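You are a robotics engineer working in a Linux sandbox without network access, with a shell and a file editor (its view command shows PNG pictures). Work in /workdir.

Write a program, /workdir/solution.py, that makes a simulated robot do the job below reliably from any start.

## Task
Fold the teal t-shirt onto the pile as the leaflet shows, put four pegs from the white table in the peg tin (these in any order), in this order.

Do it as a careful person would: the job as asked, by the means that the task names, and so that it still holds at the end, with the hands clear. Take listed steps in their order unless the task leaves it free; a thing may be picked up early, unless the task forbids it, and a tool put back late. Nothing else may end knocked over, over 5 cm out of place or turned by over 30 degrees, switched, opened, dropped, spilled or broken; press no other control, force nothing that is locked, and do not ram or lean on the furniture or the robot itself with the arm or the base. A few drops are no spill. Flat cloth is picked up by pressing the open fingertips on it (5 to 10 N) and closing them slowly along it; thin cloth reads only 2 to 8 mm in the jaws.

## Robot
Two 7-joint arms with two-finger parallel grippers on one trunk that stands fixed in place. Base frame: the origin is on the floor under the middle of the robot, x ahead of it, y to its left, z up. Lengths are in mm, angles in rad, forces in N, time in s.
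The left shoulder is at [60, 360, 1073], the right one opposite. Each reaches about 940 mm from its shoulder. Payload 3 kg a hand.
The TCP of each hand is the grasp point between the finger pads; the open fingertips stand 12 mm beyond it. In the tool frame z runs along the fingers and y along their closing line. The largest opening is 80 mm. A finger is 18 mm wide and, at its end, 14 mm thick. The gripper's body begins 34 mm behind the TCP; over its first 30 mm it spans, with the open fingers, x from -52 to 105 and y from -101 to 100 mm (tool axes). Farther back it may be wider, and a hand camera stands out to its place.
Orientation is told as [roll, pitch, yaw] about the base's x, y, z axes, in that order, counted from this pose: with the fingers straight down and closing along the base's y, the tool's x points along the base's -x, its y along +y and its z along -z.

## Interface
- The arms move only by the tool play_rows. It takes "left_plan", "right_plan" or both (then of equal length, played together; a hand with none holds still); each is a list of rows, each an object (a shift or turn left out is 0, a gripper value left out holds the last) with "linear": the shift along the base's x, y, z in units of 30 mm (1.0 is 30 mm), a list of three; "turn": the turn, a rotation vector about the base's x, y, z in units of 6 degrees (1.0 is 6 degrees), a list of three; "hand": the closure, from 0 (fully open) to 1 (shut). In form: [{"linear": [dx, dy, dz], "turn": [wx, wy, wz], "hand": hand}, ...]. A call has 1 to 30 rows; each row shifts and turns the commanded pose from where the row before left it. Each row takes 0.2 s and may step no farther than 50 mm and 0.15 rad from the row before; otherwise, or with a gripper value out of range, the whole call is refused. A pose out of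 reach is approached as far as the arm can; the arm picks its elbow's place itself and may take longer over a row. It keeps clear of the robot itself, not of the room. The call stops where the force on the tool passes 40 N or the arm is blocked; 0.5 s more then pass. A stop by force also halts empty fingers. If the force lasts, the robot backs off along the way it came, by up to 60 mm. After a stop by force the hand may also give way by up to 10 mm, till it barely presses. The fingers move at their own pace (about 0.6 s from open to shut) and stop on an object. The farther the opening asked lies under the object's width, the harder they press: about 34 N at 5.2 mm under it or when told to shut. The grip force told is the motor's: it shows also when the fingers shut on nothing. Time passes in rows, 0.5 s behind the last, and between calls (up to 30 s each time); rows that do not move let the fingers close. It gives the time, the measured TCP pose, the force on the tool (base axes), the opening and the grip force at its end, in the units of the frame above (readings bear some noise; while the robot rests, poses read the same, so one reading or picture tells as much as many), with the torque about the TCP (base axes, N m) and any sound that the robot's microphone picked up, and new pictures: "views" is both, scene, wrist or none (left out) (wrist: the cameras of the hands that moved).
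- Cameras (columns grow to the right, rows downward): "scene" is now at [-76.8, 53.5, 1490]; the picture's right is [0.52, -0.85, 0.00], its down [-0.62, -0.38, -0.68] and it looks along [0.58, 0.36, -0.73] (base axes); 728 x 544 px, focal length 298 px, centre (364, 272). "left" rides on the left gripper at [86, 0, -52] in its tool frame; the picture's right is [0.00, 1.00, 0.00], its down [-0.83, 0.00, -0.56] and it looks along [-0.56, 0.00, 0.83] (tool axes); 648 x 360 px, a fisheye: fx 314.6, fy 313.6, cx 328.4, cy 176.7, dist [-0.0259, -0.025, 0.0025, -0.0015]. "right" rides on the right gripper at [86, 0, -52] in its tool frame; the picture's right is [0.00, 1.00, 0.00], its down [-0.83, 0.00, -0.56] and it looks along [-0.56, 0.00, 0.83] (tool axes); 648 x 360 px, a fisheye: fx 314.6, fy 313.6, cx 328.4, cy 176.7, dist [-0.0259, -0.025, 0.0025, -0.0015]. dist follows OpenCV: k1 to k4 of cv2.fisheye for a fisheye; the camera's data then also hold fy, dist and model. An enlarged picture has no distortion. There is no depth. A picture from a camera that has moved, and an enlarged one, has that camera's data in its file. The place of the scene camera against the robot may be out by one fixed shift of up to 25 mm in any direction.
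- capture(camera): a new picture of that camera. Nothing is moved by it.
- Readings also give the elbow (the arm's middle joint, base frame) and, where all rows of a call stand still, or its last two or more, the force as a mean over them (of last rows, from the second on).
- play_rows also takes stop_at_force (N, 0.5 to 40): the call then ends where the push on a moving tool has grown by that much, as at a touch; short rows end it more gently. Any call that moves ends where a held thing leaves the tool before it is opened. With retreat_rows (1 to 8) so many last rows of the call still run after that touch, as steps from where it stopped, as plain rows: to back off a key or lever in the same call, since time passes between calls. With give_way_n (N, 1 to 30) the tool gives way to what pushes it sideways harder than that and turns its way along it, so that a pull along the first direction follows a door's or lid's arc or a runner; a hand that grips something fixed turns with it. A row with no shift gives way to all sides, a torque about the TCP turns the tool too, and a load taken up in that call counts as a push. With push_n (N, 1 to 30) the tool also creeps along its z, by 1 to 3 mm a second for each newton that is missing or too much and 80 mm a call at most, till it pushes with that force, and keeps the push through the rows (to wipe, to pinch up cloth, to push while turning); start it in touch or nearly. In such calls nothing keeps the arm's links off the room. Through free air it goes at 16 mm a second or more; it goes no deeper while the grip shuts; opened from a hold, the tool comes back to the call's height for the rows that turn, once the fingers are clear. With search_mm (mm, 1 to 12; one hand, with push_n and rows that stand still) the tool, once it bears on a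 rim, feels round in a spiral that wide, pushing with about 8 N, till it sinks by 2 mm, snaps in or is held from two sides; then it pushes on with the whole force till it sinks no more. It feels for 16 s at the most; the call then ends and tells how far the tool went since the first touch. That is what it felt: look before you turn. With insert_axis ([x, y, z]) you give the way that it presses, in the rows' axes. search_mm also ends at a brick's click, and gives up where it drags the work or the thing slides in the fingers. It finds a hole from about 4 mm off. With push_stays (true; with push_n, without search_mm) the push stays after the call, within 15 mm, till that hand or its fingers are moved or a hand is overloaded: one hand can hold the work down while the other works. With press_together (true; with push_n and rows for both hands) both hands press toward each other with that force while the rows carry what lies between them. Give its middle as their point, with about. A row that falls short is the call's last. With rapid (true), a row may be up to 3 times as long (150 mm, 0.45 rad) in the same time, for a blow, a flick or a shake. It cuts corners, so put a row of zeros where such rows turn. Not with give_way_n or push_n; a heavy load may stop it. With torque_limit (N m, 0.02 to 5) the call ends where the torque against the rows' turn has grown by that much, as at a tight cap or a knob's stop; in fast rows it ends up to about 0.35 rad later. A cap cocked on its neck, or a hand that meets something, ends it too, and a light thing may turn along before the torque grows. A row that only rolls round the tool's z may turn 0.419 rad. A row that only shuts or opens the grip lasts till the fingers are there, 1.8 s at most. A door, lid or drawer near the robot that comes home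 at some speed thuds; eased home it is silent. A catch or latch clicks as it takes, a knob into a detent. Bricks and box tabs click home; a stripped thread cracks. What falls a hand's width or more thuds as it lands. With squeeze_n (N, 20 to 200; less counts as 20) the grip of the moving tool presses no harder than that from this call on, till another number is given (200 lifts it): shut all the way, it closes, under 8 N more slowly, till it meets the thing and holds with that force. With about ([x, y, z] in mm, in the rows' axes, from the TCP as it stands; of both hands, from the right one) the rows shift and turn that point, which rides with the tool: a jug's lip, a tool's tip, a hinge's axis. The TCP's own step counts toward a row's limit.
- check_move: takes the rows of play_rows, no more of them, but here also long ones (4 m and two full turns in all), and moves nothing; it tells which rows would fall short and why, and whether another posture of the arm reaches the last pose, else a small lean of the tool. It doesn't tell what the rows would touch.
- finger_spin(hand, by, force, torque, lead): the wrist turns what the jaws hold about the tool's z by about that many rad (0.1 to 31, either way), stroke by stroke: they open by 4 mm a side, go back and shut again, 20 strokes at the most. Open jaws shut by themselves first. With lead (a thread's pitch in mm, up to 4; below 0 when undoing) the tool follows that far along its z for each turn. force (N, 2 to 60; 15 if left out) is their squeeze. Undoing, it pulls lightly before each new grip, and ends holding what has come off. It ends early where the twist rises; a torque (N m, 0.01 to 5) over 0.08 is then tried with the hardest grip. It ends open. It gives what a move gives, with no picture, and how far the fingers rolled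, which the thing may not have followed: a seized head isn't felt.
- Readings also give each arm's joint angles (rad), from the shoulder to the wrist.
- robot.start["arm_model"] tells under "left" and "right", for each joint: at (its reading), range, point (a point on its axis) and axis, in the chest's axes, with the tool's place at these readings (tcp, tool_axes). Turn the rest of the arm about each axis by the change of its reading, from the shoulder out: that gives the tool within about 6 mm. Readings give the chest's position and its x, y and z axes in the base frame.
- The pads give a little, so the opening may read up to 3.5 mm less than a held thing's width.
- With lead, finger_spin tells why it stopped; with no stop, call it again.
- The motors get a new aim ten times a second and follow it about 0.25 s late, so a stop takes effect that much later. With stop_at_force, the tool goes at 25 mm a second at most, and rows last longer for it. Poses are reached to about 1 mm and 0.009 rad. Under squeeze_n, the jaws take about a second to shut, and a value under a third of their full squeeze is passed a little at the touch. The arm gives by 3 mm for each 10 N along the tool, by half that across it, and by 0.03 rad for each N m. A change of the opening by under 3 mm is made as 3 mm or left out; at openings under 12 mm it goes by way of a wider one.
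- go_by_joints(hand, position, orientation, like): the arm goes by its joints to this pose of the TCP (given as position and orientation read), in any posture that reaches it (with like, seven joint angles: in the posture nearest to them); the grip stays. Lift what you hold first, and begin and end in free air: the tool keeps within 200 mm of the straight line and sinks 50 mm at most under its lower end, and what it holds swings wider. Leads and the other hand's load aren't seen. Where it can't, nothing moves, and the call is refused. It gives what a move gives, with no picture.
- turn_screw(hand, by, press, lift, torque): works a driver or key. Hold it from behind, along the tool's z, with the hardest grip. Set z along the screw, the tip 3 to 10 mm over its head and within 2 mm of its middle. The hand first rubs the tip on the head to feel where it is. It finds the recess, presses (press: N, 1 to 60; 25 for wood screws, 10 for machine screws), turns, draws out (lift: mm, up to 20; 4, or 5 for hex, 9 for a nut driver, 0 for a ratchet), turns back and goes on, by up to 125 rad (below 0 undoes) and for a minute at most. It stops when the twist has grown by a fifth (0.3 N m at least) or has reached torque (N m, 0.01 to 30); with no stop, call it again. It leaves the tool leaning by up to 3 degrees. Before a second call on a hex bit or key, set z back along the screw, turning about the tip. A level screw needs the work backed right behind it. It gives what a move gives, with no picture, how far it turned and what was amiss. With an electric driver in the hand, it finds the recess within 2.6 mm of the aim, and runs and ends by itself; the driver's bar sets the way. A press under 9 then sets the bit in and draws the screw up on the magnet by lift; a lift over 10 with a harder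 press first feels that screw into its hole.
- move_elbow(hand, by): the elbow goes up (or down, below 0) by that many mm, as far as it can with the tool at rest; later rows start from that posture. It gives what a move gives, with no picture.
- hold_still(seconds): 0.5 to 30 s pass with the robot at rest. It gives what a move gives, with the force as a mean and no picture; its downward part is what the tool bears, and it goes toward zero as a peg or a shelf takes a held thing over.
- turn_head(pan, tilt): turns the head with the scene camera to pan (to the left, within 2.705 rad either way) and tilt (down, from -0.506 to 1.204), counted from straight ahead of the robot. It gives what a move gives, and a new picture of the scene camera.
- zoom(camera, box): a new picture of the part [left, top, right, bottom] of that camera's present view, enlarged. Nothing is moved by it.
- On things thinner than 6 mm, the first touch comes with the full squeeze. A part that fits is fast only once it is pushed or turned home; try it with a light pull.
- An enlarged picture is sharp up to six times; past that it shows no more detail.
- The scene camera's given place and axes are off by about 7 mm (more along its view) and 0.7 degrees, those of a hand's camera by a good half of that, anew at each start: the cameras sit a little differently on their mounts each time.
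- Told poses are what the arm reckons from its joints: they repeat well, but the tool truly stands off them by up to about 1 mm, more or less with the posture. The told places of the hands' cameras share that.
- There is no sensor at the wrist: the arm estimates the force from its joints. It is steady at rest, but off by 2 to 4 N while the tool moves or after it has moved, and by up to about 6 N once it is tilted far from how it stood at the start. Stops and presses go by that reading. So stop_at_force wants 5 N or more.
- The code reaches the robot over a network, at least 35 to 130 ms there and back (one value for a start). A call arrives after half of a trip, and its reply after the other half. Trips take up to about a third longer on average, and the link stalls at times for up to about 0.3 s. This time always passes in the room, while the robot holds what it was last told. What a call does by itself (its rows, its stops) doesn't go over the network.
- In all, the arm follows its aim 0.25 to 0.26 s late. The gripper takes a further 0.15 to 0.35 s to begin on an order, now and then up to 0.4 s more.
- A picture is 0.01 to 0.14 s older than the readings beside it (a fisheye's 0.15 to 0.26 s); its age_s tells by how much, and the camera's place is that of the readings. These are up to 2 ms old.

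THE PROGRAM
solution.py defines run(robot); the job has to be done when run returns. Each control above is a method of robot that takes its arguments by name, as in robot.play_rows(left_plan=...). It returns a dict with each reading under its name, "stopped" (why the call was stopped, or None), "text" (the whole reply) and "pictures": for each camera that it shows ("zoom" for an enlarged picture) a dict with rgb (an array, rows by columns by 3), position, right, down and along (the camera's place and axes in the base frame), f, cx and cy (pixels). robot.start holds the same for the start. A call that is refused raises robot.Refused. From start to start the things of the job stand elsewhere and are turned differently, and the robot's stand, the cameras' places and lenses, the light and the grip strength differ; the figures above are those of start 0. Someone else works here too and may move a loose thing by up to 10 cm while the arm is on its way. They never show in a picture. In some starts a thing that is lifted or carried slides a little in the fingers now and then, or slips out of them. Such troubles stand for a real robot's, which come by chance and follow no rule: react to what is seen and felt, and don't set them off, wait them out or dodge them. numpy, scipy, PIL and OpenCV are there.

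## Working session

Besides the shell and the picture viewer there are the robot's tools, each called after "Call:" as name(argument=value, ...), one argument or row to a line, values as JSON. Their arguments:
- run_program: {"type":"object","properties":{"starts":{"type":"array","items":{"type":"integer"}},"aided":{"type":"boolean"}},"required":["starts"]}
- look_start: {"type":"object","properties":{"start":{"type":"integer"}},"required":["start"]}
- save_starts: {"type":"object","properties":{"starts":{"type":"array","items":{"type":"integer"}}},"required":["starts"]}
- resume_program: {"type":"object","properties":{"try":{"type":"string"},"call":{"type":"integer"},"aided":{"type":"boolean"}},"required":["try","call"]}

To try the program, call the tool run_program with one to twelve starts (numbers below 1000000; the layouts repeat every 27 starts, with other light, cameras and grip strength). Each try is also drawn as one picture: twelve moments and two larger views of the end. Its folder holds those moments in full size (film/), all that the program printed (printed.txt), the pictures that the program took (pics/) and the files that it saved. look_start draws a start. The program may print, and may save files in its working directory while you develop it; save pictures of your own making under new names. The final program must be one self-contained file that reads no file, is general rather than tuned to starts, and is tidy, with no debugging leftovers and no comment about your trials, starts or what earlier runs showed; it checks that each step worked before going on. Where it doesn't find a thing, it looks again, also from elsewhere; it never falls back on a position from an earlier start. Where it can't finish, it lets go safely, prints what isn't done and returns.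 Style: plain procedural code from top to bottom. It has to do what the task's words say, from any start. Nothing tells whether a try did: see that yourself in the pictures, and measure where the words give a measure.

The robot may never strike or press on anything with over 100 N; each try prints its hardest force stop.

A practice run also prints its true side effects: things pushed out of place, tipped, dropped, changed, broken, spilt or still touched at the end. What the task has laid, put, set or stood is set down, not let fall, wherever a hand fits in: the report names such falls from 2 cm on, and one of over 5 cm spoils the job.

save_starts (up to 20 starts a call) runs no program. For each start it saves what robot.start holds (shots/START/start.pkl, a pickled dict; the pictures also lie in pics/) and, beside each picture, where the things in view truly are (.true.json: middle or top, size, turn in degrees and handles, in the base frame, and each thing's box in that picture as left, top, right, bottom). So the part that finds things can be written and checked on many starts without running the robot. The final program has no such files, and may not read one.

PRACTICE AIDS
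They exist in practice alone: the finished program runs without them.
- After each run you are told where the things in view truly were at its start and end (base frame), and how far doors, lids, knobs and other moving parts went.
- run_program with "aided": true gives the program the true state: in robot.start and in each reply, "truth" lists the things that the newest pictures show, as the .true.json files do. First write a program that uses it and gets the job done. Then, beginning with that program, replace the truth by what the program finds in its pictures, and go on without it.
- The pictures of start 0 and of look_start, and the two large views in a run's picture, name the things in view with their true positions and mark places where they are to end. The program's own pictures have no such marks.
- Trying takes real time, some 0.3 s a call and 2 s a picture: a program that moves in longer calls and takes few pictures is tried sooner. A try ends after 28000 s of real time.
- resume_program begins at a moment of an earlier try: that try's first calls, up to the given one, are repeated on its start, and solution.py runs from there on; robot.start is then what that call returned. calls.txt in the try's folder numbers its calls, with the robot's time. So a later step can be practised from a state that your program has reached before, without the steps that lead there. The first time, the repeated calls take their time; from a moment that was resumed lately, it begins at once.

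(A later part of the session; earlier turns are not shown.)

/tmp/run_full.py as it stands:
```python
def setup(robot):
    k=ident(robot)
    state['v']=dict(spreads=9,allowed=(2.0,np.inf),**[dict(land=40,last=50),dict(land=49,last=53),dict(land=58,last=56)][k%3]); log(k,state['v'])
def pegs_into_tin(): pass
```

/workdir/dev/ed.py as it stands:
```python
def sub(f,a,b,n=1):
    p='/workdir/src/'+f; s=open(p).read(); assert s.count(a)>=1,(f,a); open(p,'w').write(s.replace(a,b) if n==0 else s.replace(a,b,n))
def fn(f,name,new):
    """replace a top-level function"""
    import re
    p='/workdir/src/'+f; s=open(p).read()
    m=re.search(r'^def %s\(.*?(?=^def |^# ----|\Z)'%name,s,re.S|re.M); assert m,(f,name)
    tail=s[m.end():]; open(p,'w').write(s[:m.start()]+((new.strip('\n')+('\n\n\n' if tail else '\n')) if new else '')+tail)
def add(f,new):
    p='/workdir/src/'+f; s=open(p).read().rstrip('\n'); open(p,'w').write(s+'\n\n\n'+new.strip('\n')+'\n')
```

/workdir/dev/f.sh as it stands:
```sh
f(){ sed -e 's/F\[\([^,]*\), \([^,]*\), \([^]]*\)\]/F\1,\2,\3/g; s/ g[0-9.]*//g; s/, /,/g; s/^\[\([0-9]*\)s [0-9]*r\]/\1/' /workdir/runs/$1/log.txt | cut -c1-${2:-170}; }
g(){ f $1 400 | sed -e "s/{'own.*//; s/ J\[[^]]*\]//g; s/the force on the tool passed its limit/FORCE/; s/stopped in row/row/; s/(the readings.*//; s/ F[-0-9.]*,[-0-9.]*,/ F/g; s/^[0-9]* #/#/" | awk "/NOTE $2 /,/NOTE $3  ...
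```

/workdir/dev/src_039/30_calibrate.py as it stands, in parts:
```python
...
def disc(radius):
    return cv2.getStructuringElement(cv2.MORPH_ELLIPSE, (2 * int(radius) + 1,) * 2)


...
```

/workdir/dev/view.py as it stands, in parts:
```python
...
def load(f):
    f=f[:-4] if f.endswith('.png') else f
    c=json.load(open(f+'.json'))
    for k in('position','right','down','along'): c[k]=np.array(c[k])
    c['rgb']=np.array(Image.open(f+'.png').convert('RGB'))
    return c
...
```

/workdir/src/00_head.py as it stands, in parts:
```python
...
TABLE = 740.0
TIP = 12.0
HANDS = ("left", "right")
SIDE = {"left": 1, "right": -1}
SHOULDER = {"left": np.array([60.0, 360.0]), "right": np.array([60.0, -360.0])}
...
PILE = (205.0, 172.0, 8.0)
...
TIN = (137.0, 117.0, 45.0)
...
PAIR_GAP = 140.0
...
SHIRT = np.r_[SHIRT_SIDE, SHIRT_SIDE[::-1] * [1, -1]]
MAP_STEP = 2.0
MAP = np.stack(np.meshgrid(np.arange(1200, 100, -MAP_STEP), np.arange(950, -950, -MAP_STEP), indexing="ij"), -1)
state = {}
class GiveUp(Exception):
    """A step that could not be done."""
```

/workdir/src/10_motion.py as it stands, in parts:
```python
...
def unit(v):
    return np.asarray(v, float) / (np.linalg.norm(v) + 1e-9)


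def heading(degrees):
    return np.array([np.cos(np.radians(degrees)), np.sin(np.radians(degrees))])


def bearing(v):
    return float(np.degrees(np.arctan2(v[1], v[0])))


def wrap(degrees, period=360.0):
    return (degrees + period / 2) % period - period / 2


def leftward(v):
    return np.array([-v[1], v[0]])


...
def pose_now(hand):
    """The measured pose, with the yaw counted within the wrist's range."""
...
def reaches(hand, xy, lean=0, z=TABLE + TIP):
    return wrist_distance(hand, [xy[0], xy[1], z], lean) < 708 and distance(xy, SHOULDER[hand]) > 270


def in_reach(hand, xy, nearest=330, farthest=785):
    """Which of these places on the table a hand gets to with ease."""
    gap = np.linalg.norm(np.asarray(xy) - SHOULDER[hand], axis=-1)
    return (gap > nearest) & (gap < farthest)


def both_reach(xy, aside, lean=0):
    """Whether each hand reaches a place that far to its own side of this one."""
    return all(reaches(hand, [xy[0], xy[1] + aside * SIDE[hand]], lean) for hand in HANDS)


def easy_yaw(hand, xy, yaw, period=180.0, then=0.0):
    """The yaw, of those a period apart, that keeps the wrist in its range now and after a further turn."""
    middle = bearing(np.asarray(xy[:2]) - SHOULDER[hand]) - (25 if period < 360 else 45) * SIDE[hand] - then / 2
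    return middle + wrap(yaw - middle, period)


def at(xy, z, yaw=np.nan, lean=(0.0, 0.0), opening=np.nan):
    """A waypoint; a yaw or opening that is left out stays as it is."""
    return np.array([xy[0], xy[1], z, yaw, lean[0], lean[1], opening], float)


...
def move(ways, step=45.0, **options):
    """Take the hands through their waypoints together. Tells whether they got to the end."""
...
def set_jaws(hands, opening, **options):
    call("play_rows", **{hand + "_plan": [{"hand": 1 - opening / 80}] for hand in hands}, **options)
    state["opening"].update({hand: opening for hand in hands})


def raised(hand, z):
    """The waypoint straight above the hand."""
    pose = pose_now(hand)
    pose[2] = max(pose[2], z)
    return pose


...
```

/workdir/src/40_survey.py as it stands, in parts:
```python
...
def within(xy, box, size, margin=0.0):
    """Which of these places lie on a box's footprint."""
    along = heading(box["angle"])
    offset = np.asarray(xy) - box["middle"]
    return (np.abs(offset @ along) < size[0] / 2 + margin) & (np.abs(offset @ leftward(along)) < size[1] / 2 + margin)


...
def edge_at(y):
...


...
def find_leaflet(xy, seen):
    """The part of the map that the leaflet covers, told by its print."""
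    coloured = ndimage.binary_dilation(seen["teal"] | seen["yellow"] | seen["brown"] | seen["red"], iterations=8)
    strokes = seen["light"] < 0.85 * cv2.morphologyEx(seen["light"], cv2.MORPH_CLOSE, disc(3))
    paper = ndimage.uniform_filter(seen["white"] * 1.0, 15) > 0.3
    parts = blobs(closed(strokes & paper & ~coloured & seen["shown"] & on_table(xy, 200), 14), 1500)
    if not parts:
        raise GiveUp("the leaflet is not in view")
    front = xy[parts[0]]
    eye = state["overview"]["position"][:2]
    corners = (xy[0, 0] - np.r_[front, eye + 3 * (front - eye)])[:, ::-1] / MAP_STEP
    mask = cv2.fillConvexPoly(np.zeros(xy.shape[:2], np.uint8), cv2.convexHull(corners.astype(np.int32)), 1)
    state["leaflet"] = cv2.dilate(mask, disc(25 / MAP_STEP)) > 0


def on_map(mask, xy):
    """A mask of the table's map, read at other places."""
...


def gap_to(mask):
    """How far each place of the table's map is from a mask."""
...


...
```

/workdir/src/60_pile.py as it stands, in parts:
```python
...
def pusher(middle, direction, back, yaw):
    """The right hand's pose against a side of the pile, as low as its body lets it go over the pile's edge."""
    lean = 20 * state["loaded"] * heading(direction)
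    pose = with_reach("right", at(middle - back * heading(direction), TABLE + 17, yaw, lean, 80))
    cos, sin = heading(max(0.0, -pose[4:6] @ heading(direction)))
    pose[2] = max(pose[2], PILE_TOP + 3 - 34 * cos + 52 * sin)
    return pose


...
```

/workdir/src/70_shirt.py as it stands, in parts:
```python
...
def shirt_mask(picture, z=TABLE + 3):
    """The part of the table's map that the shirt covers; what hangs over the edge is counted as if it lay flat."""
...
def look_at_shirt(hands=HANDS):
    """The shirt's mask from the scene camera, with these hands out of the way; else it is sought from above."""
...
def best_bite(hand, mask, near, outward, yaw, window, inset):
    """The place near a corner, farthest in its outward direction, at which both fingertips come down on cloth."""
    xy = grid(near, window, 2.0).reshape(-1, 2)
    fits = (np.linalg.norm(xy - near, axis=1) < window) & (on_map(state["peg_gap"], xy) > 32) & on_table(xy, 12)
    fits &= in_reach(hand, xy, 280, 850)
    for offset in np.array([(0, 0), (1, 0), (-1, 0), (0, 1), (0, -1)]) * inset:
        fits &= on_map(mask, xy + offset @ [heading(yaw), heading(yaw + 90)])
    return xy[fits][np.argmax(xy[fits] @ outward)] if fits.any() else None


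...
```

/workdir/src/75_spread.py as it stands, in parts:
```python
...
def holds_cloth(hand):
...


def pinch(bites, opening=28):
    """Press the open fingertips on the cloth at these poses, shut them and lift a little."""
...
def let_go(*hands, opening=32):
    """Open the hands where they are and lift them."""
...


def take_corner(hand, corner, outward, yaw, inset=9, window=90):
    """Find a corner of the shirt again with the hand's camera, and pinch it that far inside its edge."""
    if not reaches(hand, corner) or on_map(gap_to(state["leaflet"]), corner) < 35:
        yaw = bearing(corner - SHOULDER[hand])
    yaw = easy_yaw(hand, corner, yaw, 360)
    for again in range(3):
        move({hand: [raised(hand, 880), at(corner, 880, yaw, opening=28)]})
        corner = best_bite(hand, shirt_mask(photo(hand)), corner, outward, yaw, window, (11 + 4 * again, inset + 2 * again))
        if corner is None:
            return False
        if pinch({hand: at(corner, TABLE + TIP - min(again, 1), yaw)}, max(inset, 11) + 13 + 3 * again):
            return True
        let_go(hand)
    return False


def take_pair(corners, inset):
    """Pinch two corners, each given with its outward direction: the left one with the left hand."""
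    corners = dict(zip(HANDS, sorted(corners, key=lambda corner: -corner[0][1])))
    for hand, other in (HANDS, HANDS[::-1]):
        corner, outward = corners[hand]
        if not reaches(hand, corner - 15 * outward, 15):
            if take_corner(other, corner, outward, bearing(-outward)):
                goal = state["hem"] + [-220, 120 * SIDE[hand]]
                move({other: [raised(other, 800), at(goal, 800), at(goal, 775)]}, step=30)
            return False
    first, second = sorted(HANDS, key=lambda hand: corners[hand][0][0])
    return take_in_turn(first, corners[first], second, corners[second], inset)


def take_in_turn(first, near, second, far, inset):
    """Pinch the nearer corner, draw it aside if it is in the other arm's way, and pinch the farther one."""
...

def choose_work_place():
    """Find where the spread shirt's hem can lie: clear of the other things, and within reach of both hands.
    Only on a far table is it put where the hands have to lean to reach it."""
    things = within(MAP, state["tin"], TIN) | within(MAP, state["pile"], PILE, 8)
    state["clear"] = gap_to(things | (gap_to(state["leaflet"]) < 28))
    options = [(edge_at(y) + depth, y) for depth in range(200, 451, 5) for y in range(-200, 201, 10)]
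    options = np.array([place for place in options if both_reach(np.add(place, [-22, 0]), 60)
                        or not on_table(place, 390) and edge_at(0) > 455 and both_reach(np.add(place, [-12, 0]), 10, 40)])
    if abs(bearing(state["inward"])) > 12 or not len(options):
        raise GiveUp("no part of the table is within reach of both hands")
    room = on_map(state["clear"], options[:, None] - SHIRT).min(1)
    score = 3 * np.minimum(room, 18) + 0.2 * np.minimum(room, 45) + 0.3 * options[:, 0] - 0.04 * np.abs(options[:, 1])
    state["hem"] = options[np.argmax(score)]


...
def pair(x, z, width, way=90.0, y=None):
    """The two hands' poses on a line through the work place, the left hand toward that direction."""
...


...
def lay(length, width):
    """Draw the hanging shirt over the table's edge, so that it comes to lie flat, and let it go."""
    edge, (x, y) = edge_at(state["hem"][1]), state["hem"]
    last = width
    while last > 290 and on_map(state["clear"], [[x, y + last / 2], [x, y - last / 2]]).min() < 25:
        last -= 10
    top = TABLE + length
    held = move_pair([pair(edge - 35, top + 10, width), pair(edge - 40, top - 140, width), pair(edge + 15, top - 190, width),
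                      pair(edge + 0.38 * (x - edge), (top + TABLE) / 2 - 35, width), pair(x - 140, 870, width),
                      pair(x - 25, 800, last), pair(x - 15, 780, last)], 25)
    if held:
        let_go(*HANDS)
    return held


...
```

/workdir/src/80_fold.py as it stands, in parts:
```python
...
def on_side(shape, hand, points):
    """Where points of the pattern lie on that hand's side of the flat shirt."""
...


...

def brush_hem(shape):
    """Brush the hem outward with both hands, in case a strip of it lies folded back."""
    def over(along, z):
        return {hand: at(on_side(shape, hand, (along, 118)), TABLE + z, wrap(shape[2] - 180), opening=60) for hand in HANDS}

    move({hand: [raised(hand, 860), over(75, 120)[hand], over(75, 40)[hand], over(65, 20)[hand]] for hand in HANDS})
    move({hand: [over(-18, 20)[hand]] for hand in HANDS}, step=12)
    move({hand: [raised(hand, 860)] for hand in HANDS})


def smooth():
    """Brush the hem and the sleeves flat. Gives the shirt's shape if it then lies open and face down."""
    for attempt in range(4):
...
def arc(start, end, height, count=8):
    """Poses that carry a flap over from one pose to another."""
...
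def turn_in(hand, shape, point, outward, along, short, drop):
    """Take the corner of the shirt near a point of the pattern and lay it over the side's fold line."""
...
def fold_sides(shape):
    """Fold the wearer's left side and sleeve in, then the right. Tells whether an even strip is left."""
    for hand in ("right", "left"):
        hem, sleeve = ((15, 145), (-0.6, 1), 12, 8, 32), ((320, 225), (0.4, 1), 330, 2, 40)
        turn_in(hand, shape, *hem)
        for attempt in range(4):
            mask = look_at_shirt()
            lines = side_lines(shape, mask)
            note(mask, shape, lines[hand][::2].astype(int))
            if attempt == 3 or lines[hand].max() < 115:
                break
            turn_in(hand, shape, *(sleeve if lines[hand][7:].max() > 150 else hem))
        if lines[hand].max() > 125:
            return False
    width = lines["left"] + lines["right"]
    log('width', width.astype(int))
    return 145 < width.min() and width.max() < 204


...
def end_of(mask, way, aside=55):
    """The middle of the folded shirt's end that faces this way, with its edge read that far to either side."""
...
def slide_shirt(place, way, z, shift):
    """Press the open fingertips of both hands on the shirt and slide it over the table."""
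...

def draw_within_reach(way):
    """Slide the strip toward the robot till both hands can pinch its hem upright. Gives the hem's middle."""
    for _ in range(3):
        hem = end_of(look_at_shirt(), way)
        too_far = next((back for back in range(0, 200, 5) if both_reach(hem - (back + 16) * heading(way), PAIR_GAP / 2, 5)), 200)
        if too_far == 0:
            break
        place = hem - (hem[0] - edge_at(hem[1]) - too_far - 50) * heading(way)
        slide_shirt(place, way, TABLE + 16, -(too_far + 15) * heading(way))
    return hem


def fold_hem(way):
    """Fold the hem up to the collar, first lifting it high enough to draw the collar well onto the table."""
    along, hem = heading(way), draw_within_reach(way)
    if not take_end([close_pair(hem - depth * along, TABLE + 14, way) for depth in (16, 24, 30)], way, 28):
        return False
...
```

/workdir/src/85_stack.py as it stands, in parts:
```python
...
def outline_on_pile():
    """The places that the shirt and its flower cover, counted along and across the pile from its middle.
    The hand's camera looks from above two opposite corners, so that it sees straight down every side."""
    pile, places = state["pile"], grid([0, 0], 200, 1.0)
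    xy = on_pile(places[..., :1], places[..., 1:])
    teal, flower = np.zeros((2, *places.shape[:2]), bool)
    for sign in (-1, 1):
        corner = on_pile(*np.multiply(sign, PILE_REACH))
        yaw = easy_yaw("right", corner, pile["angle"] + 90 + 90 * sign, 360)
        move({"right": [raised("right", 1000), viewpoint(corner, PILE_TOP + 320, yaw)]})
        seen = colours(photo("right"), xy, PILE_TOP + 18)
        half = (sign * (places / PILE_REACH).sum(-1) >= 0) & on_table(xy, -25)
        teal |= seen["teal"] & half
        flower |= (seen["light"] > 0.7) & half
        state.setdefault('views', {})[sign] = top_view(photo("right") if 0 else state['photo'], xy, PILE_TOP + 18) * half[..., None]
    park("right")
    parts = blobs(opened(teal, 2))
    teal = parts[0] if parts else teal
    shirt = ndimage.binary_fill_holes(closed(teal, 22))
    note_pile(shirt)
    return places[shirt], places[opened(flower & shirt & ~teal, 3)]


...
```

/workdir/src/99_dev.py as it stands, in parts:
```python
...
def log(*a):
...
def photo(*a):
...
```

View /tmp/t.png

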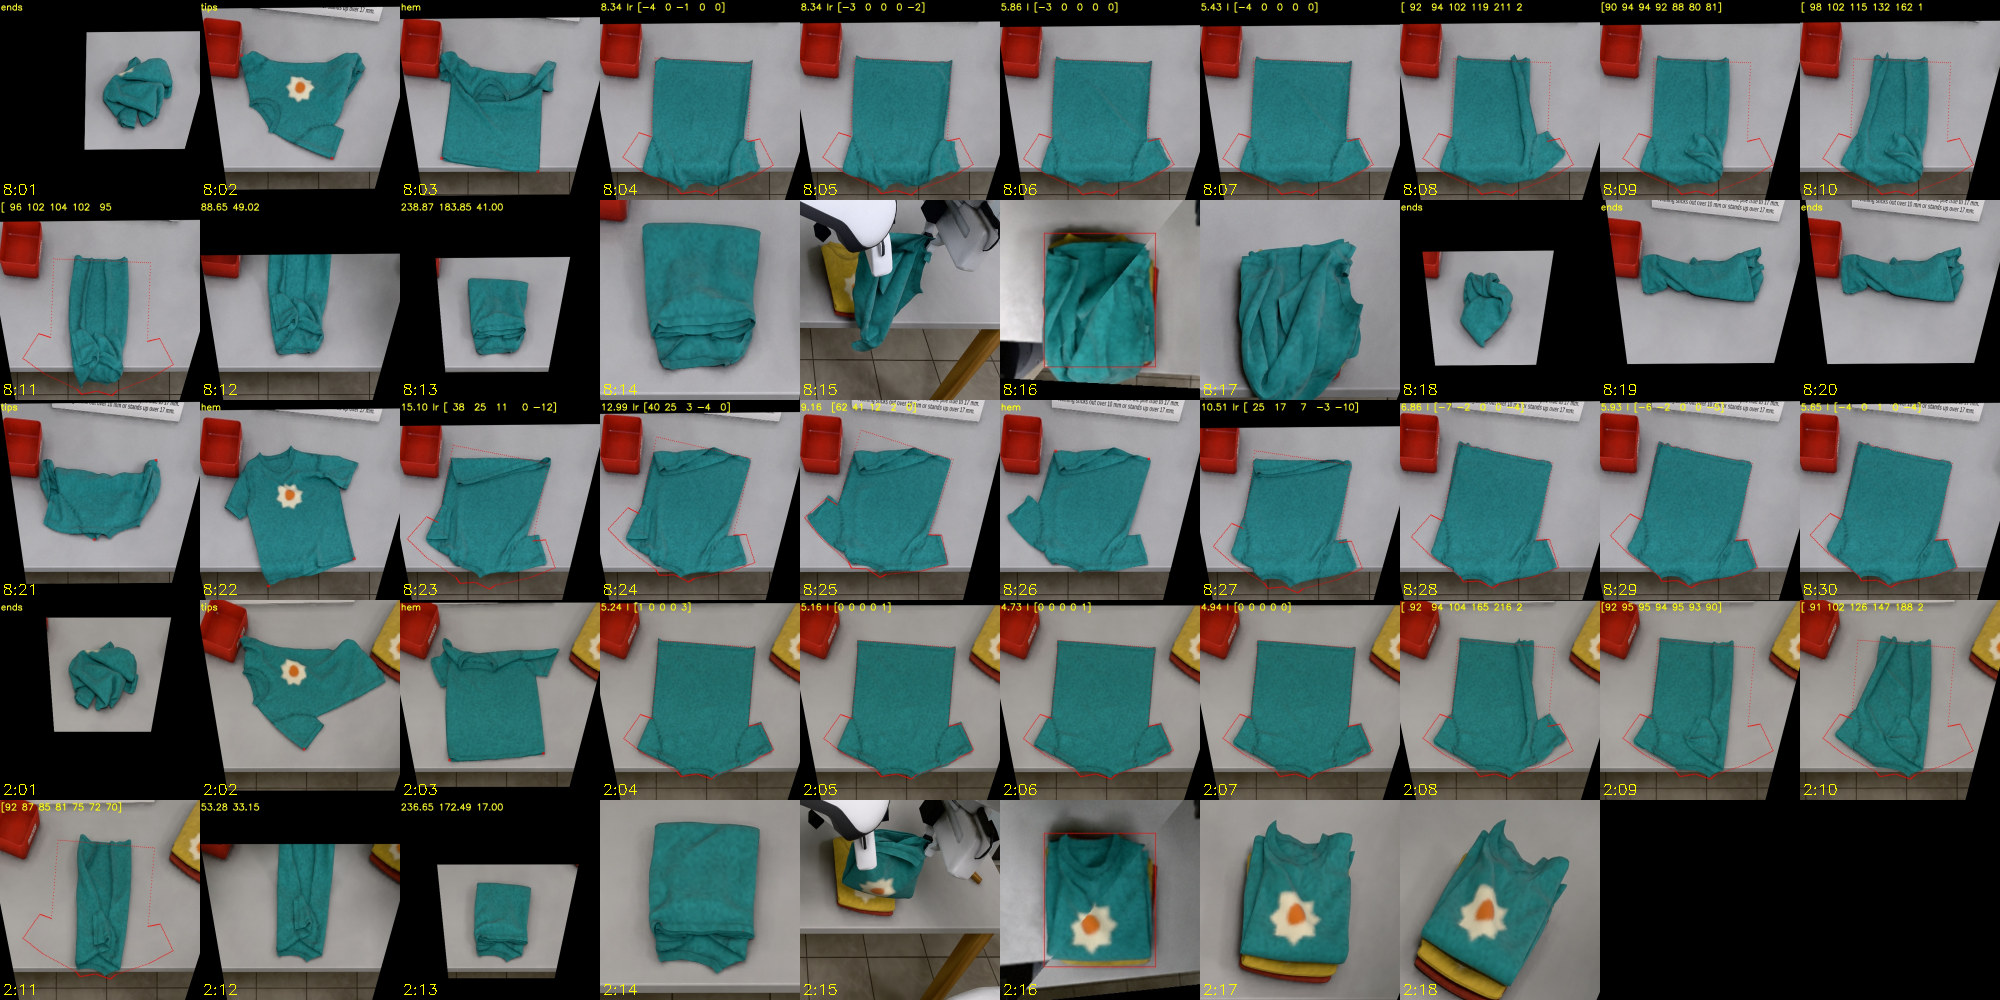

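```bash
cd /workdir/dev; python3 - <<'EOF'
import cv2,numpy as np
rows=[]
for r,ks in (('13',(4,8,9,11,12,14)),('13',(19,23,24,26,27,29)),('15',(5,9,10,12,13,15))):
    row=[]
    for i,k in enumerate(ks):
        im=cv2.imread('/workdir/runs/045_start%s/note%02d.jpg'%(r,k))
        if i<3: im=im[240:600,120:480]
        im=cv2.resize(im,(330,330)); cv2.putText(im,'%s:%d'%(r,k),(2,320),0,0.6,(0,255,255),1); row.append(im)
    rows.append(np.hstack(row))
cv2.imwrite('/tmp/t.png',np.vstack(rows))
EOF
. ./f.sh; g 045_start13 8 13 150 | head -24; g 045_start15 10 14 150 | grep -v "^#[0-9]* r " | head -24; grep -h "AFTER shirt" ../runs/045_start{13,15}/log.txt
```

```text
269 NOTE 8 [503.5,-19.0,183.2] [93,94,95,93,87,82,75] 
269 width [180,186,186,187,187,187,184,180,174,170,166,161,158]
#178 l [708,115,899,-87,1,-11] F0.2 o26.2 r [723,-124,899,93,-1,12] F0.3 o25.4 
#179 l [712,66,850,-87,1,-12] F4.9 o26.2 r [719,-74,851,93,0,12] F-2.3 o25.4 
#180 l [711,66,786,-87,1,-12] F1.2 o26.2 r [719,-75,786,93,-1,12] F0.4 o28.6 
#181 l [712,66,757,-87,0,-12] F9.2 o26.5 r [720,-74,757,93,-1,12] F5.4 o27.5 
#182 l [712,65,757,-87,1,-12] F8.0 o3.4 r [721,-74,758,93,0,12] F5.3 o2.5 
#183 l [710,65,767,-86,1,-12] F2.0 o3.1 r [718,-74,765,93,-1,12] F-1.7 o2.3 
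#184 l [728,67,936,-87,16,-11] F0.9 o3.1 r [736,-74,937,94,14,13] F-1.4 o2.3 
289 NOTE 9 0 95.0 31.8 
#186 l [460,57,791,-87,20,-11] F1.9 o3.1 r [467,-83,790,93,20,13] F0.3 o2.3 
#187 l [460,57,791,-87,20,-11] F1.9 o34.0 r [467,-83,790,93,20,13] F0.3 o34.4 
#188 l [459,56,880,-87,21,-11] F0.7 o34.0 r [468,-84,880,93,19,13] F-2.0 o34.4 
302 NOTE 10 0 229.1 186.7 31.0 
302 dock [560.0,-320.0] 8.0 0
#197 r [758,-356,820,8,0,0] F-1.1 o79.8 
#198 r [757,-357,757,8,0,0] F0.0 o79.8 
#199 r [686,-354,756,8,0,0] F-0.8 o79.8 
#200 r [706,-351,900,8,0,0] F-1.3 o79.8 
318 PILE 180 [560.2,-377.3] 11.0 [([561.0,-373.0,771.0],-80.0),([572.0,-376.0,750.0],-83.0)]
#203 r [584,-498,819,101,0,0] F-0.3 o79.8 
#204 r [584,-497,757,101,0,0] F2.1 o79.8 
#205 r [574,-421,757,99,0,0] F-1.8 o79.8 
#206 r [577,-441,900,98,0,0] F-1.2 o79.8 
363 NOTE 10 0 51.1 39.5 
#230 l [464,162,790,-92,20,-13] F-1.0 o2.9 r [460,23,790,89,20,11] F0.2 o3.2 
#231 l [464,163,790,-92,20,-13] F-1.5 o33.8 r [460,23,790,89,20,11] F0.1 o34.2 
#232 l [464,163,880,-92,20,-12] F-3.0 o33.8 r [460,23,880,89,20,11] F-0.7 o34.2 
378 NOTE 11 0 230.3 176.6 27.0 
378 dock [540.0,-250.0] -19.4 0
393 PILE 180 [525.5,-268.9] -17.0 []
406 PILE 90 [532.7,-242.2] -16.0 []
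406 edges {'left': np.float64(3.763407463132432),'right': np.float64(-11.94162464505746)} length 220.4
406 NOTE 12 0 
#255 l [456,213,899,-92,0,-12] F-2.7 o33.8 r [450,-26,900,88,0,12] F-1.0 o79.8 
#256 l [455,164,851,-92,0,-12] F-1.2 o33.8 r [451,24,850,88,1,12] F-0.4 o79.8 
#257 l [462,163,786,-91,5,-12] F-1.3 o54.0 r [443,23,787,88,5,12] F-1.2 o53.8 
#258 l [464,163,758,-92,5,-12] F8.0 o54.0 r [444,24,759,88,6,12] F4.8 o53.8 
#259 l [464,163,759,-92,5,-12] F7.0 o9.3 r [445,25,761,88,6,12] F9.9 o8.6 
#260 l [462,163,766,-92,5,-12] F-2.2 o8.9 r [442,22,765,88,5,12] F1.4 o7.8 
#261 l [400,-131,1038,-106,-5,-16] F-1.9 o8.7 r [376,-270,1037,74,5,16] F-0.1 o7.4 
424 HANG 13 [[367.0,-174.0,1030.0],[380.0,-248.0,1032.0],[390.0,-151.0,972.0],[394.0,-241.0,976.0]]
#263 l [592,-187,825,-106,-16,-13] F0.1 o8.6 r [570,-325,824,74,-7,20] F-2.1 o7.2 
#264 l [592,-187,824,-106,-16,-13] F-1.2 o39.5 r [569,-326,824,74,-7,20] F-1.8 o40.3 
#265 l [611,-192,852,-106,-16,-13] F-1.8 o39.5 r [588,-330,851,74,-7,20] F-1.6 o40.3 
#266 l [625,-144,1001,-106,-5,-16] F-2.2 o39.5 r [574,-380,1002,74,5,17] F-2.7 o40.3 
456 TRUE 14 corners [[112,76,794],[-92,91,790],[-95,-83,790],[105,-73,791]] own [[106,17,798],[73,-51,806],[-6,48,795],[18,-43,795]] neck [[40,-16,807
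456 NOTE 15 
[798s 2804r] AFTER shirt_onto_pile hem [728.0, 0.0] edge [383.0, 0.0] home [617.6, -375.8] 8.0 pile [616.8, -387.0] 10.0
[1087s 3607r] AFTER shirt_onto_pile hem [758.0, 100.0] edge [383.0, 0.0] home [577.6, -278.4] -23.0 pile [581.0, -280.1] -15.0
```

View /tmp/t.png

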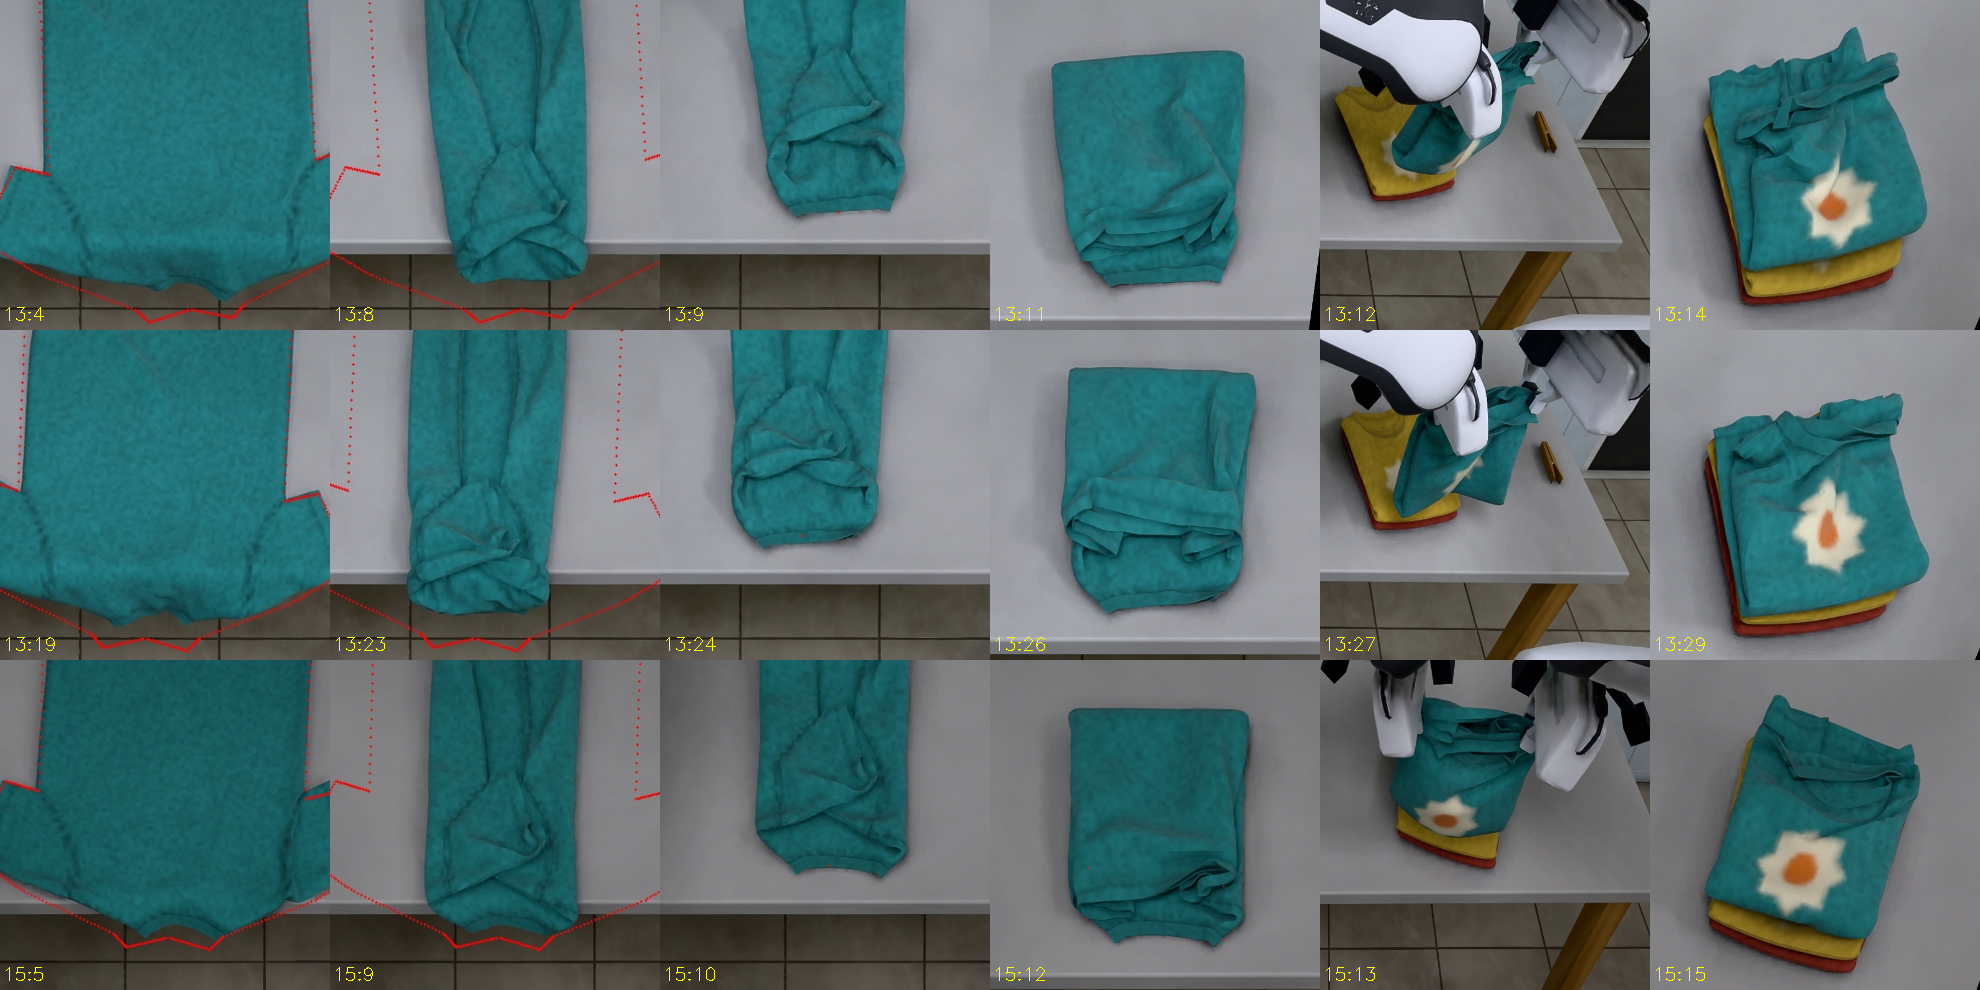

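```bash
cd /workdir/dev; cat t_wp.py; python3 - <<'EOF'
import json,glob
f=sorted(glob.glob('/workdir/shots/13/pics/*scene*.true.json'))[0]
for t in json.load(open(f)) if isinstance(json.load(open(f)),list) else json.load(open(f))['things']:
    if 'leaf' in t['name']: print(t)
EOF
ls ../runs/045_start13/pics | grep -E "left|right" | grep png | head -40 | tr '\n' ' '; python3 t_wp.py 2>&1 | tail -30
```

```text
from t_sv import *
ims=[]
for s in map(int,sys.argv[1:]):
    try: fake(s)
    except Exception as e: continue
    seen,pegs=survey(); state['pile']=state['home']=locate('pile','yellow',find_pile,seen); state['tin']=locate('tin','red',find_tin,seen)
    im=top_view(state['overview'],MAP,740.).copy(); P=lambda q:tuple(((MAP[0,0]-q)/2)[::-1].astype(int).tolist())
    try:
        choose_work_place(); d=dock_for(state['hem']); print(s,'edge',state['edge'][0].round(),round(bearing(state['inward'])),'hem',state['hem'],'room',on_map(state['clear'],state['hem']-SHIRT).min().round(),'pile',state['pile']['middle'],state['pile']['angle'],'dock',d[0],round(d[1]),d[2])
        for q in state['hem']-SHIRT: cv2.circle(im,P(q),1,(255,0,0),-1)
        cv2.polylines(im,[np.array([P(d[0]+np.array(c)*PILE_REACH@np.array([heading(d[1]),heading(d[1]+90)])) for c in[(1,1),(1,-1),(-1,-1),(-1,1)]])],True,(0,0,255),2)
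    except GiveUp as e: print(s,e)
    cv2.putText(im,str(s),(5,50),0,2,(255,255,0),3); ims.append(im[::2,::2])
show(ims,4)
{'name': 'leaflet', 'centre': [903.0, -48.0, 873.0], 'size': [420.0, 193.0, 265.0], 'yaw': -87.0, 'tilt': 0, 'foot_top_z': [740.0, 1005.0], 'box': [276, 134, 411, 234]}
000_left.png 000_right.png 004_left.png 006_right.png 009_left.png 011_right.png 015_left.png 017_right.png 020_left.png 022_right.png 039_left.png 059_left.png 078_right.png 106_left.png 113_right.png 142_right.png 156_right.png 165_right.png 179_left.png 192_left.png 258_right.png 261_right.png 298_left.png 314_right.png 336_left.png 343_right.png 376_right.png 388_right.png 400_left.png 412_left.png 471_right.png 474_right.png Traceback (most recent call last):
  File "/workdir/dev/t_wp.py", line 14, in <module>
    show(ims,4)
    ~~~~^^^^^^^
  File "/workdir/dev/lib.py", line 16, in show
    H=max(i.shape[0] for i in ims);W=max(i.shape[1] for i in ims)
ValueError: max() iterable argument is empty
```

```bash
cd /workdir/dev; python3 t_wp.py $(seq 0 26) 2>&1 | cut -c1-130; python3 - <<'EOF'
import cv2,numpy as np
d='/workdir/runs/045_start13/pics/'
cv2.imwrite('/tmp/t.png',np.hstack([cv2.imread(d+n) for n in ('156_right.png','179_left.png')]))
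EOF
```

```text
1 edge 388.0 1 hem [803.  10.] room 46.0 pile [ 652. -351.] -9.0 dock [ 570. -280.] -1 0
3 edge 440.0 1 hem [805.   0.] room 62.0 pile [ 658. -404.] -14.0 dock [ 570. -270.] -2 30
4 edge 382.0 -1 hem [777.   0.] room 20.0 pile [ 606. -457.] -1.0 dock [ 510. -360.] 5 0
5 edge 399.0 0 hem [804.   0.] room 62.0 pile [ 695. -374.] -21.0 dock [ 530. -300.] -7 0
7 edge 380.0 1 hem [775.   0.] room 22.0 pile [ 665. -319.] 16.0 dock [ 600. -310.] 16 0
11 edge 371.0 0 hem [776.   0.] room 20.0 pile [ 702. -484.] 27.0 dock [ 590. -370.] 27 0
14 edge 368.0 0 hem [753.   0.] room 20.0 pile [ 768. -334.] 2.0 dock [ 580. -290.] 5 0
16 edge 386.0 0 hem [746.   0.] room 18.0 pile [ 668. -457.] 28.0 dock [ 590. -370.] 28 0
17 edge 425.0 0 hem [790.   0.] room 20.0 pile [ 620. -522.] 13.0 dock [ 560. -340.] 13 0
18 edge 383.0 0 hem [733.   0.] room 19.0 pile [ 734. -321.] -4.0 dock [ 580. -290.] 5 0
19 edge 382.0 0 hem [773.  40.] room 20.0 pile [ 746. -283.] -31.0 dock [ 530. -270.] -14 0
21 edge 383.0 0 hem [733.   0.] room 20.0 pile [ 595. -378.] -7.0 dock [ 530. -320.] 0 0
22 edge 477.0 0 hem [827.   0.] room 20.0 pile [ 668. -390.] -8.0 dock [ 600. -260.] 3 30
23 edge 527.0 0 hem [867.   0.] room 18.0 pile [ 752. -541.] 8.0 dock [ 660. -200.] 8 120
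26 edge 433.0 0 hem [808.   0.] room 42.0 pile [ 632. -334.] 27.0 dock [ 620. -330.] 27 0
```

View /tmp/t.png

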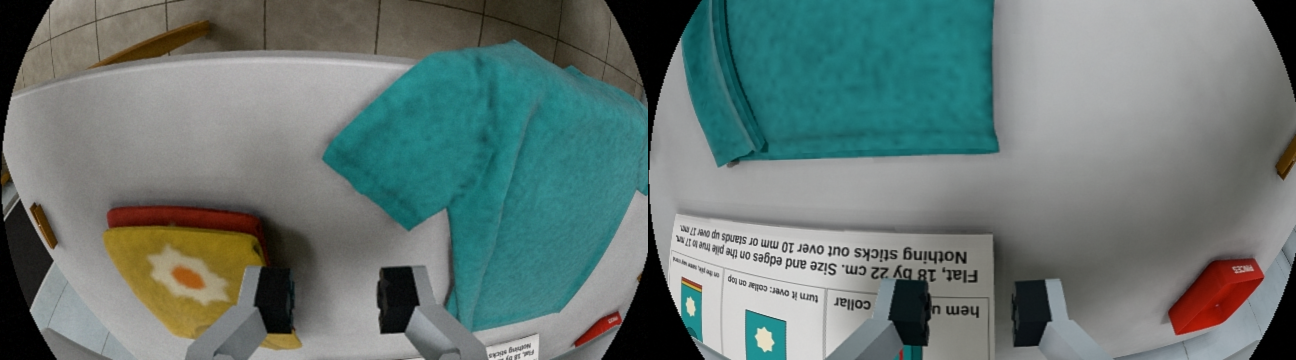

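```bash
cd /workdir/dev; cat > /tmp/c.py <<'EOF'
import pickle,sys,glob,json,re,os
sys.path.insert(0,'/workdir'); import solution as S, numpy as np
for d in sorted(glob.glob('/workdir/runs/04[05]*')):
    k=int(d.split('start')[1]); fs=glob.glob('/workdir/shots/%d/pics/*scene*.true.json'%k)
    if not fs: continue
    j=json.load(open(fs[0])); j=j if isinstance(j,list) else j['things']; L=[t for t in j if t['name']=='leaflet']
    if not L: continue
    L=L[0]; s=pickle.load(open(d+'/state.pkl','rb')); n=S.heading(L['yaw']+90); foot=np.array(L['centre'][:2])-96.5*n
    P=S.MAP[s['leaflet']]-foot; u,v=P@n,P@S.leftward(n)
    hem=s['hem']-S.SHIRT; hu,hv=(hem-foot)@n,(hem-foot)@S.leftward(n)
    print(k,'foot',foot.round(),L['yaw']+90,'mask front',[round(u[abs(v-c)<5].min(initial=99)) for c in(-200,-100,0,100,200)],'hem',s['hem'],'gap',round(-hu[abs(hv)<215].max()),'overhang',round(444-s['hem'][0]+s['edge'][0]))
EOF
python3 /tmp/c.py
```

```text
11 foot [880. -88.] 9.0 mask front [13, 5, 4, 2, 11] hem [808.   0.] gap 39 overhang 19
14 foot [836.  97.] -2.0 mask front [-9, -18, -20, -21, 10] hem [768.   0.] gap 60 overhang 59
3 foot [ 903. -146.] 2.0 mask front [13, -6, -19, -5, 10] hem [806.   0.] gap 89 overhang 69
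7 foot [867. -26.] 8.0 mask front [-3, -24, -23, -20, 4] hem [788.   0.] gap 53 overhang 39
13 foot [807. -53.] 3.0 mask front [3, -22, -23, -24, -16] hem [728.   0.] gap 68 overhang 99
15 foot [891.  37.] 7.0 mask front [7, -6, -17, -18, 1] hem [758. 100.] gap 108 overhang 69
7 foot [867. -26.] 8.0 mask front [-1, -24, -23, -22, 12] hem [783.   0.] gap 58 overhang 44
```

```bash
cd /workdir/dev; cat > /tmp/e.py <<'EOF'
from ed import *
fn('75_spread.py','choose_work_place','''def choose_work_place():
    """Find where the spread shirt's hem can lie: clear of the other things, within reach of both hands,
    and so far out that the shoulders lie on the table."""
    things = within(MAP, state["tin"], TIN) | within(MAP, state["pile"], PILE, 8)
    state["clear"] = gap_to(things | (state["leaflet_gap"] < 8))
    options = [(edge_at(y) + depth, y) for depth in range(200, 451, 5) for y in range(-200, 201, 10)]
    options = np.array([place for place in options if both_reach(np.add(place, [-12, 0]), 10, 40)])
    if abs(bearing(state["inward"])) > 12 or not len(options):
        raise GiveUp("no part of the table is within reach of both hands")
    room, (x, y) = on_map(state["clear"], options[:, None] - SHIRT).min(1), options.T
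    strain = np.maximum(0, np.hypot(x - 60, np.abs(y) + 300) - 805)
    score = 3 * np.minimum(room, 18) + 0.2 * np.minimum(room, 45) + 0.5 * np.minimum(x - edge_at(y), 400) + 0.1 * x
    state["hem"] = options[np.argmax(score - 0.3 * strain - 0.04 * np.abs(y))]
''')
sub('40_survey.py','''    state["leaflet"] = cv2.dilate(mask, disc(25 / MAP_STEP)) > 0
''','''    state["leaflet"] = cv2.dilate(mask, disc(25 / MAP_STEP)) > 0
    state["leaflet_gap"] = gap_to(state["leaflet"])
''')
sub('75_spread.py','pair(x - 25, 800, last), pair(x - 15, 780, last)','pair(x - 25, 803, last), pair(x - 15, 785, last)')
fn('75_spread.py','take_corner','''def take_corner(hand, corner, outward, yaw, inset=9, window=90):
    """Find a corner of the shirt again with the hand's camera, and pinch it that far inside its edge."""
    far, ahead = not reaches(hand, corner), unit(corner - SHOULDER[hand])
    yaw = easy_yaw(hand, corner, bearing(ahead) if far or on_map(state["leaflet_gap"], corner) < 45 < abs(wrap(yaw)) else yaw, 360)
    for again in range(3):
        move({hand: [raised(hand, 880), at(corner - 70 * far * ahead, 880, yaw, opening=28)]})
        corner = best_bite(hand, shirt_mask(photo(hand)), corner, outward, yaw, window, (11 + 4 * again, inset + 2 * again))
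        if corner is None:
            return False
        if pinch({hand: at(corner, TABLE + TIP - min(again, 1), yaw)}, max(inset, 11) + 13 + 3 * again):
            return True
        let_go(hand)
    return False
''')
sub('70_shirt.py','''    fits &= in_reach(hand, xy, 280, 850)
''','''    fits &= in_reach(hand, xy, 280, 845) & ~within(xy, state["tin"], TIN, 28) & ~within(xy, state["pile"], PILE, 28)
''')
fn('75_spread.py','take_pair','''def take_pair(corners, inset):
    """Pinch two corners, each given with its outward direction: the left one with the left hand.
    A corner out of its hand's reach is only drawn nearer."""
    corners = dict(zip(HANDS, sorted(corners, key=lambda corner: -corner[0][1])))
    for hand, (corner, outward) in corners.items():
        if not reaches(hand, corner - 15 * outward, 22):
            nearer = HANDS[int(corner[1] < 0)]
            if take_corner(nearer, corner, outward, bearing(-outward), window=130):
                goal = state["hem"] + [-220, 120 * SIDE[hand]]
                move({nearer: [raised(nearer, 800), at(goal, 800), at(goal, 775)]}, step=30)
            return False
    first, second = sorted(HANDS, key=lambda hand: corners[hand][0][0])
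    return take_in_turn(first, corners[first], second, corners[second], inset)
''')
fn('80_fold.py','brush_hem','''def brush_hem(shape):
    """Brush the hem outward with both hands, in case a strip of it lies folded back."""
    def over(hand, along, z):
        end = on_side(shape, hand, (-15, 124))
        far = not reaches(hand, end)
        yaw = bearing(end - SHOULDER[hand]) if far else wrap(shape[2] - 180)
        return at(on_side(shape, hand, (along, 124)), TABLE + z + 3 * far, yaw, opening=52)

    move({hand: [raised(hand, 860), over(hand, 75, 120), over(hand, 75, 40), over(hand, 65, 20)] for hand in HANDS})
    move({hand: [over(hand, along, 20) for along in (35, 10, -15)] for hand in HANDS}, step=12)
    move({hand: [raised(hand, 860)] for hand in HANDS})
''')
fn('80_fold.py','turn_in','''def turn_in(hand, shape, point, outward, short, drop):
    """Take the corner of the shirt near a point of the pattern and lay it over the side's fold line."""
    corner, farther = on_side(shape, hand, [point, np.add(point, outward)])
    across = heading(shape[2] - 90 * SIDE[hand])
    if not take_corner(hand, corner, unit(farther - corner), shape[2] - 180, 10, 110):
        return False
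    start = pose_now(hand)
    reach, along = (start[:2] - shape[:2]) @ across, (start[:2] - shape[:2]) @ heading(shape[2]) + 225
    end = at(on_side(shape, hand, (along if 18 < along < 120 else point[0], 180 - reach + short)), TABLE + drop, start[3], opening=0)
    log('flap', reach - 90, along)
    held = move({hand: arc(start, end, 0.6 * (reach - 90))}, step=20) and holds_cloth(hand)
    set_jaws([hand], 26)
    move({hand: [at(end[:2] - 15 * across, end[2] + 25), at(end, 880)]}, step=25)
    return held
''')
sub('80_fold.py','((15, 145), (-0.6, 1), 12, 8, 32), ((320, 225), (0.4, 1), 330, 2, 40)','((12, 145), (-0.6, 1), 8, 32), ((330, 225), (0.4, 1), 2, 40)')
fn('80_fold.py','draw_within_reach','''def draw_within_reach(way):
    """Slide the strip toward the robot till both hands can pinch its hem upright, clear of the leaflet. Gives the hem's middle."""
    def free(place):
        sides = place + np.outer([-90, 90], heading(way + 90))
        return both_reach(place - 16 * heading(way), PAIR_GAP / 2, 5) and on_map(state["leaflet_gap"], sides).min() > 42

    for _ in range(3):
        hem = end_of(look_at_shirt(), way)
        too_far = next((back for back in range(0, 200, 5) if free(hem - back * heading(way))), 200)
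        if too_far == 0:
            break
        log('slide back', too_far, hem)
        place = hem - (hem[0] - edge_at(hem[1]) - too_far - 50) * heading(way)
        slide_shirt(place, way, TABLE + 16, -(too_far + 8) * heading(way))
    return hem
''')
sub('60_pile.py','TABLE + 17, yaw, lean, 80','TABLE + 17 + 3 * state["loaded"], yaw, lean, 80')
sub('85_stack.py','''        flower |= (seen["light"] > 0.7) & half
''','''        flower |= ~seen["teal"] & (seen["light"] > 1.2 * np.median(seen["light"][100:300, 150:250][seen["teal"][100:300, 150:250]])) & half
''')
EOF
PYTHONPATH=. python3 /tmp/e.py; cd ../src; ./mk.sh < /tmp/run_full.py; cd ../dev; python3 t_wp.py $(seq 0 26) 2>&1 | cut -c1-130 | awk '{print}' | head -16; python3 - <<'EOF'
import cv2,numpy as np,glob
a,b=[],[]
for r,k in ((15,14),(13,13),(13,28),(5,16),(15,31),(19,13),(25,13),(4,13),(7,14),(2,16)):
    im=cv2.imread('/workdir/runs/045_start%d/note%02d.jpg'%(r,k))[40:210,70:270]
    g=np.log(cv2.GaussianBlur(im.max(-1).astype(np.float32)+4,(0,0),1))
    bh=cv2.morphologyEx(g,cv2.MORPH_BLACKHAT,np.ones((15,1),np.uint8))
    a.append(np.clip(im*(110/np.median(im[...,1])),0,255).astype(np.uint8)); b.append(np.dstack([np.clip(bh*400,0,255)]*3).astype(np.uint8))
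cv2.imwrite('/tmp/t.png',np.vstack([np.hstack(a),np.hstack(b)]))
EOF
```

```text
1 edge 388.0 1 hem [803.  10.] room 47.0 pile [ 652. -351.] -9.0 dock [ 570. -280.] -1 0
3 edge 440.0 1 hem [840.   0.] room 46.0 pile [ 658. -404.] -14.0 dock [ 570. -270.] -2 30
4 edge 382.0 -1 hem [782.   0.] room 36.0 pile [ 606. -457.] -1.0 dock [ 510. -360.] 5 0
5 edge 399.0 0 hem [804.   0.] room 82.0 pile [ 695. -374.] -21.0 dock [ 530. -300.] -7 0
7 edge 380.0 1 hem [780.   0.] room 36.0 pile [ 665. -319.] 16.0 dock [ 600. -310.] 16 0
11 edge 371.0 0 hem [771.   0.] room 44.0 pile [ 702. -484.] 27.0 dock [ 590. -370.] 27 0
14 edge 368.0 0 hem [768.   0.] room 26.0 pile [ 768. -334.] 2.0 dock [ 580. -290.] 5 0
16 edge 386.0 0 hem [766.   0.] room 18.0 pile [ 668. -457.] 28.0 dock [ 590. -370.] 28 0
17 edge 425.0 0 hem [810.   0.] room 20.0 pile [ 620. -522.] 13.0 dock [ 560. -340.] 13 0
18 edge 383.0 0 hem [753.   0.] room 20.0 pile [ 734. -321.] -4.0 dock [ 580. -290.] 5 0
19 edge 382.0 0 hem [783.  50.] room 30.0 pile [ 746. -283.] -31.0 dock [ 540. -260.] -15 0
21 edge 383.0 0 hem [753.   0.] room 20.0 pile [ 595. -378.] -7.0 dock [ 530. -320.] 0 0
22 edge 477.0 0 hem [847.   0.] room 20.0 pile [ 668. -390.] -8.0 dock [ 600. -260.] 3 30
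23 edge 527.0 0 hem [872.   0.] room 34.0 pile [ 752. -541.] 8.0 dock [ 660. -200.] 8 120
26 edge 433.0 0 hem [833.   0.] room 41.0 pile [ 632. -334.] 27.0 dock [ 620. -330.] 27 0
```

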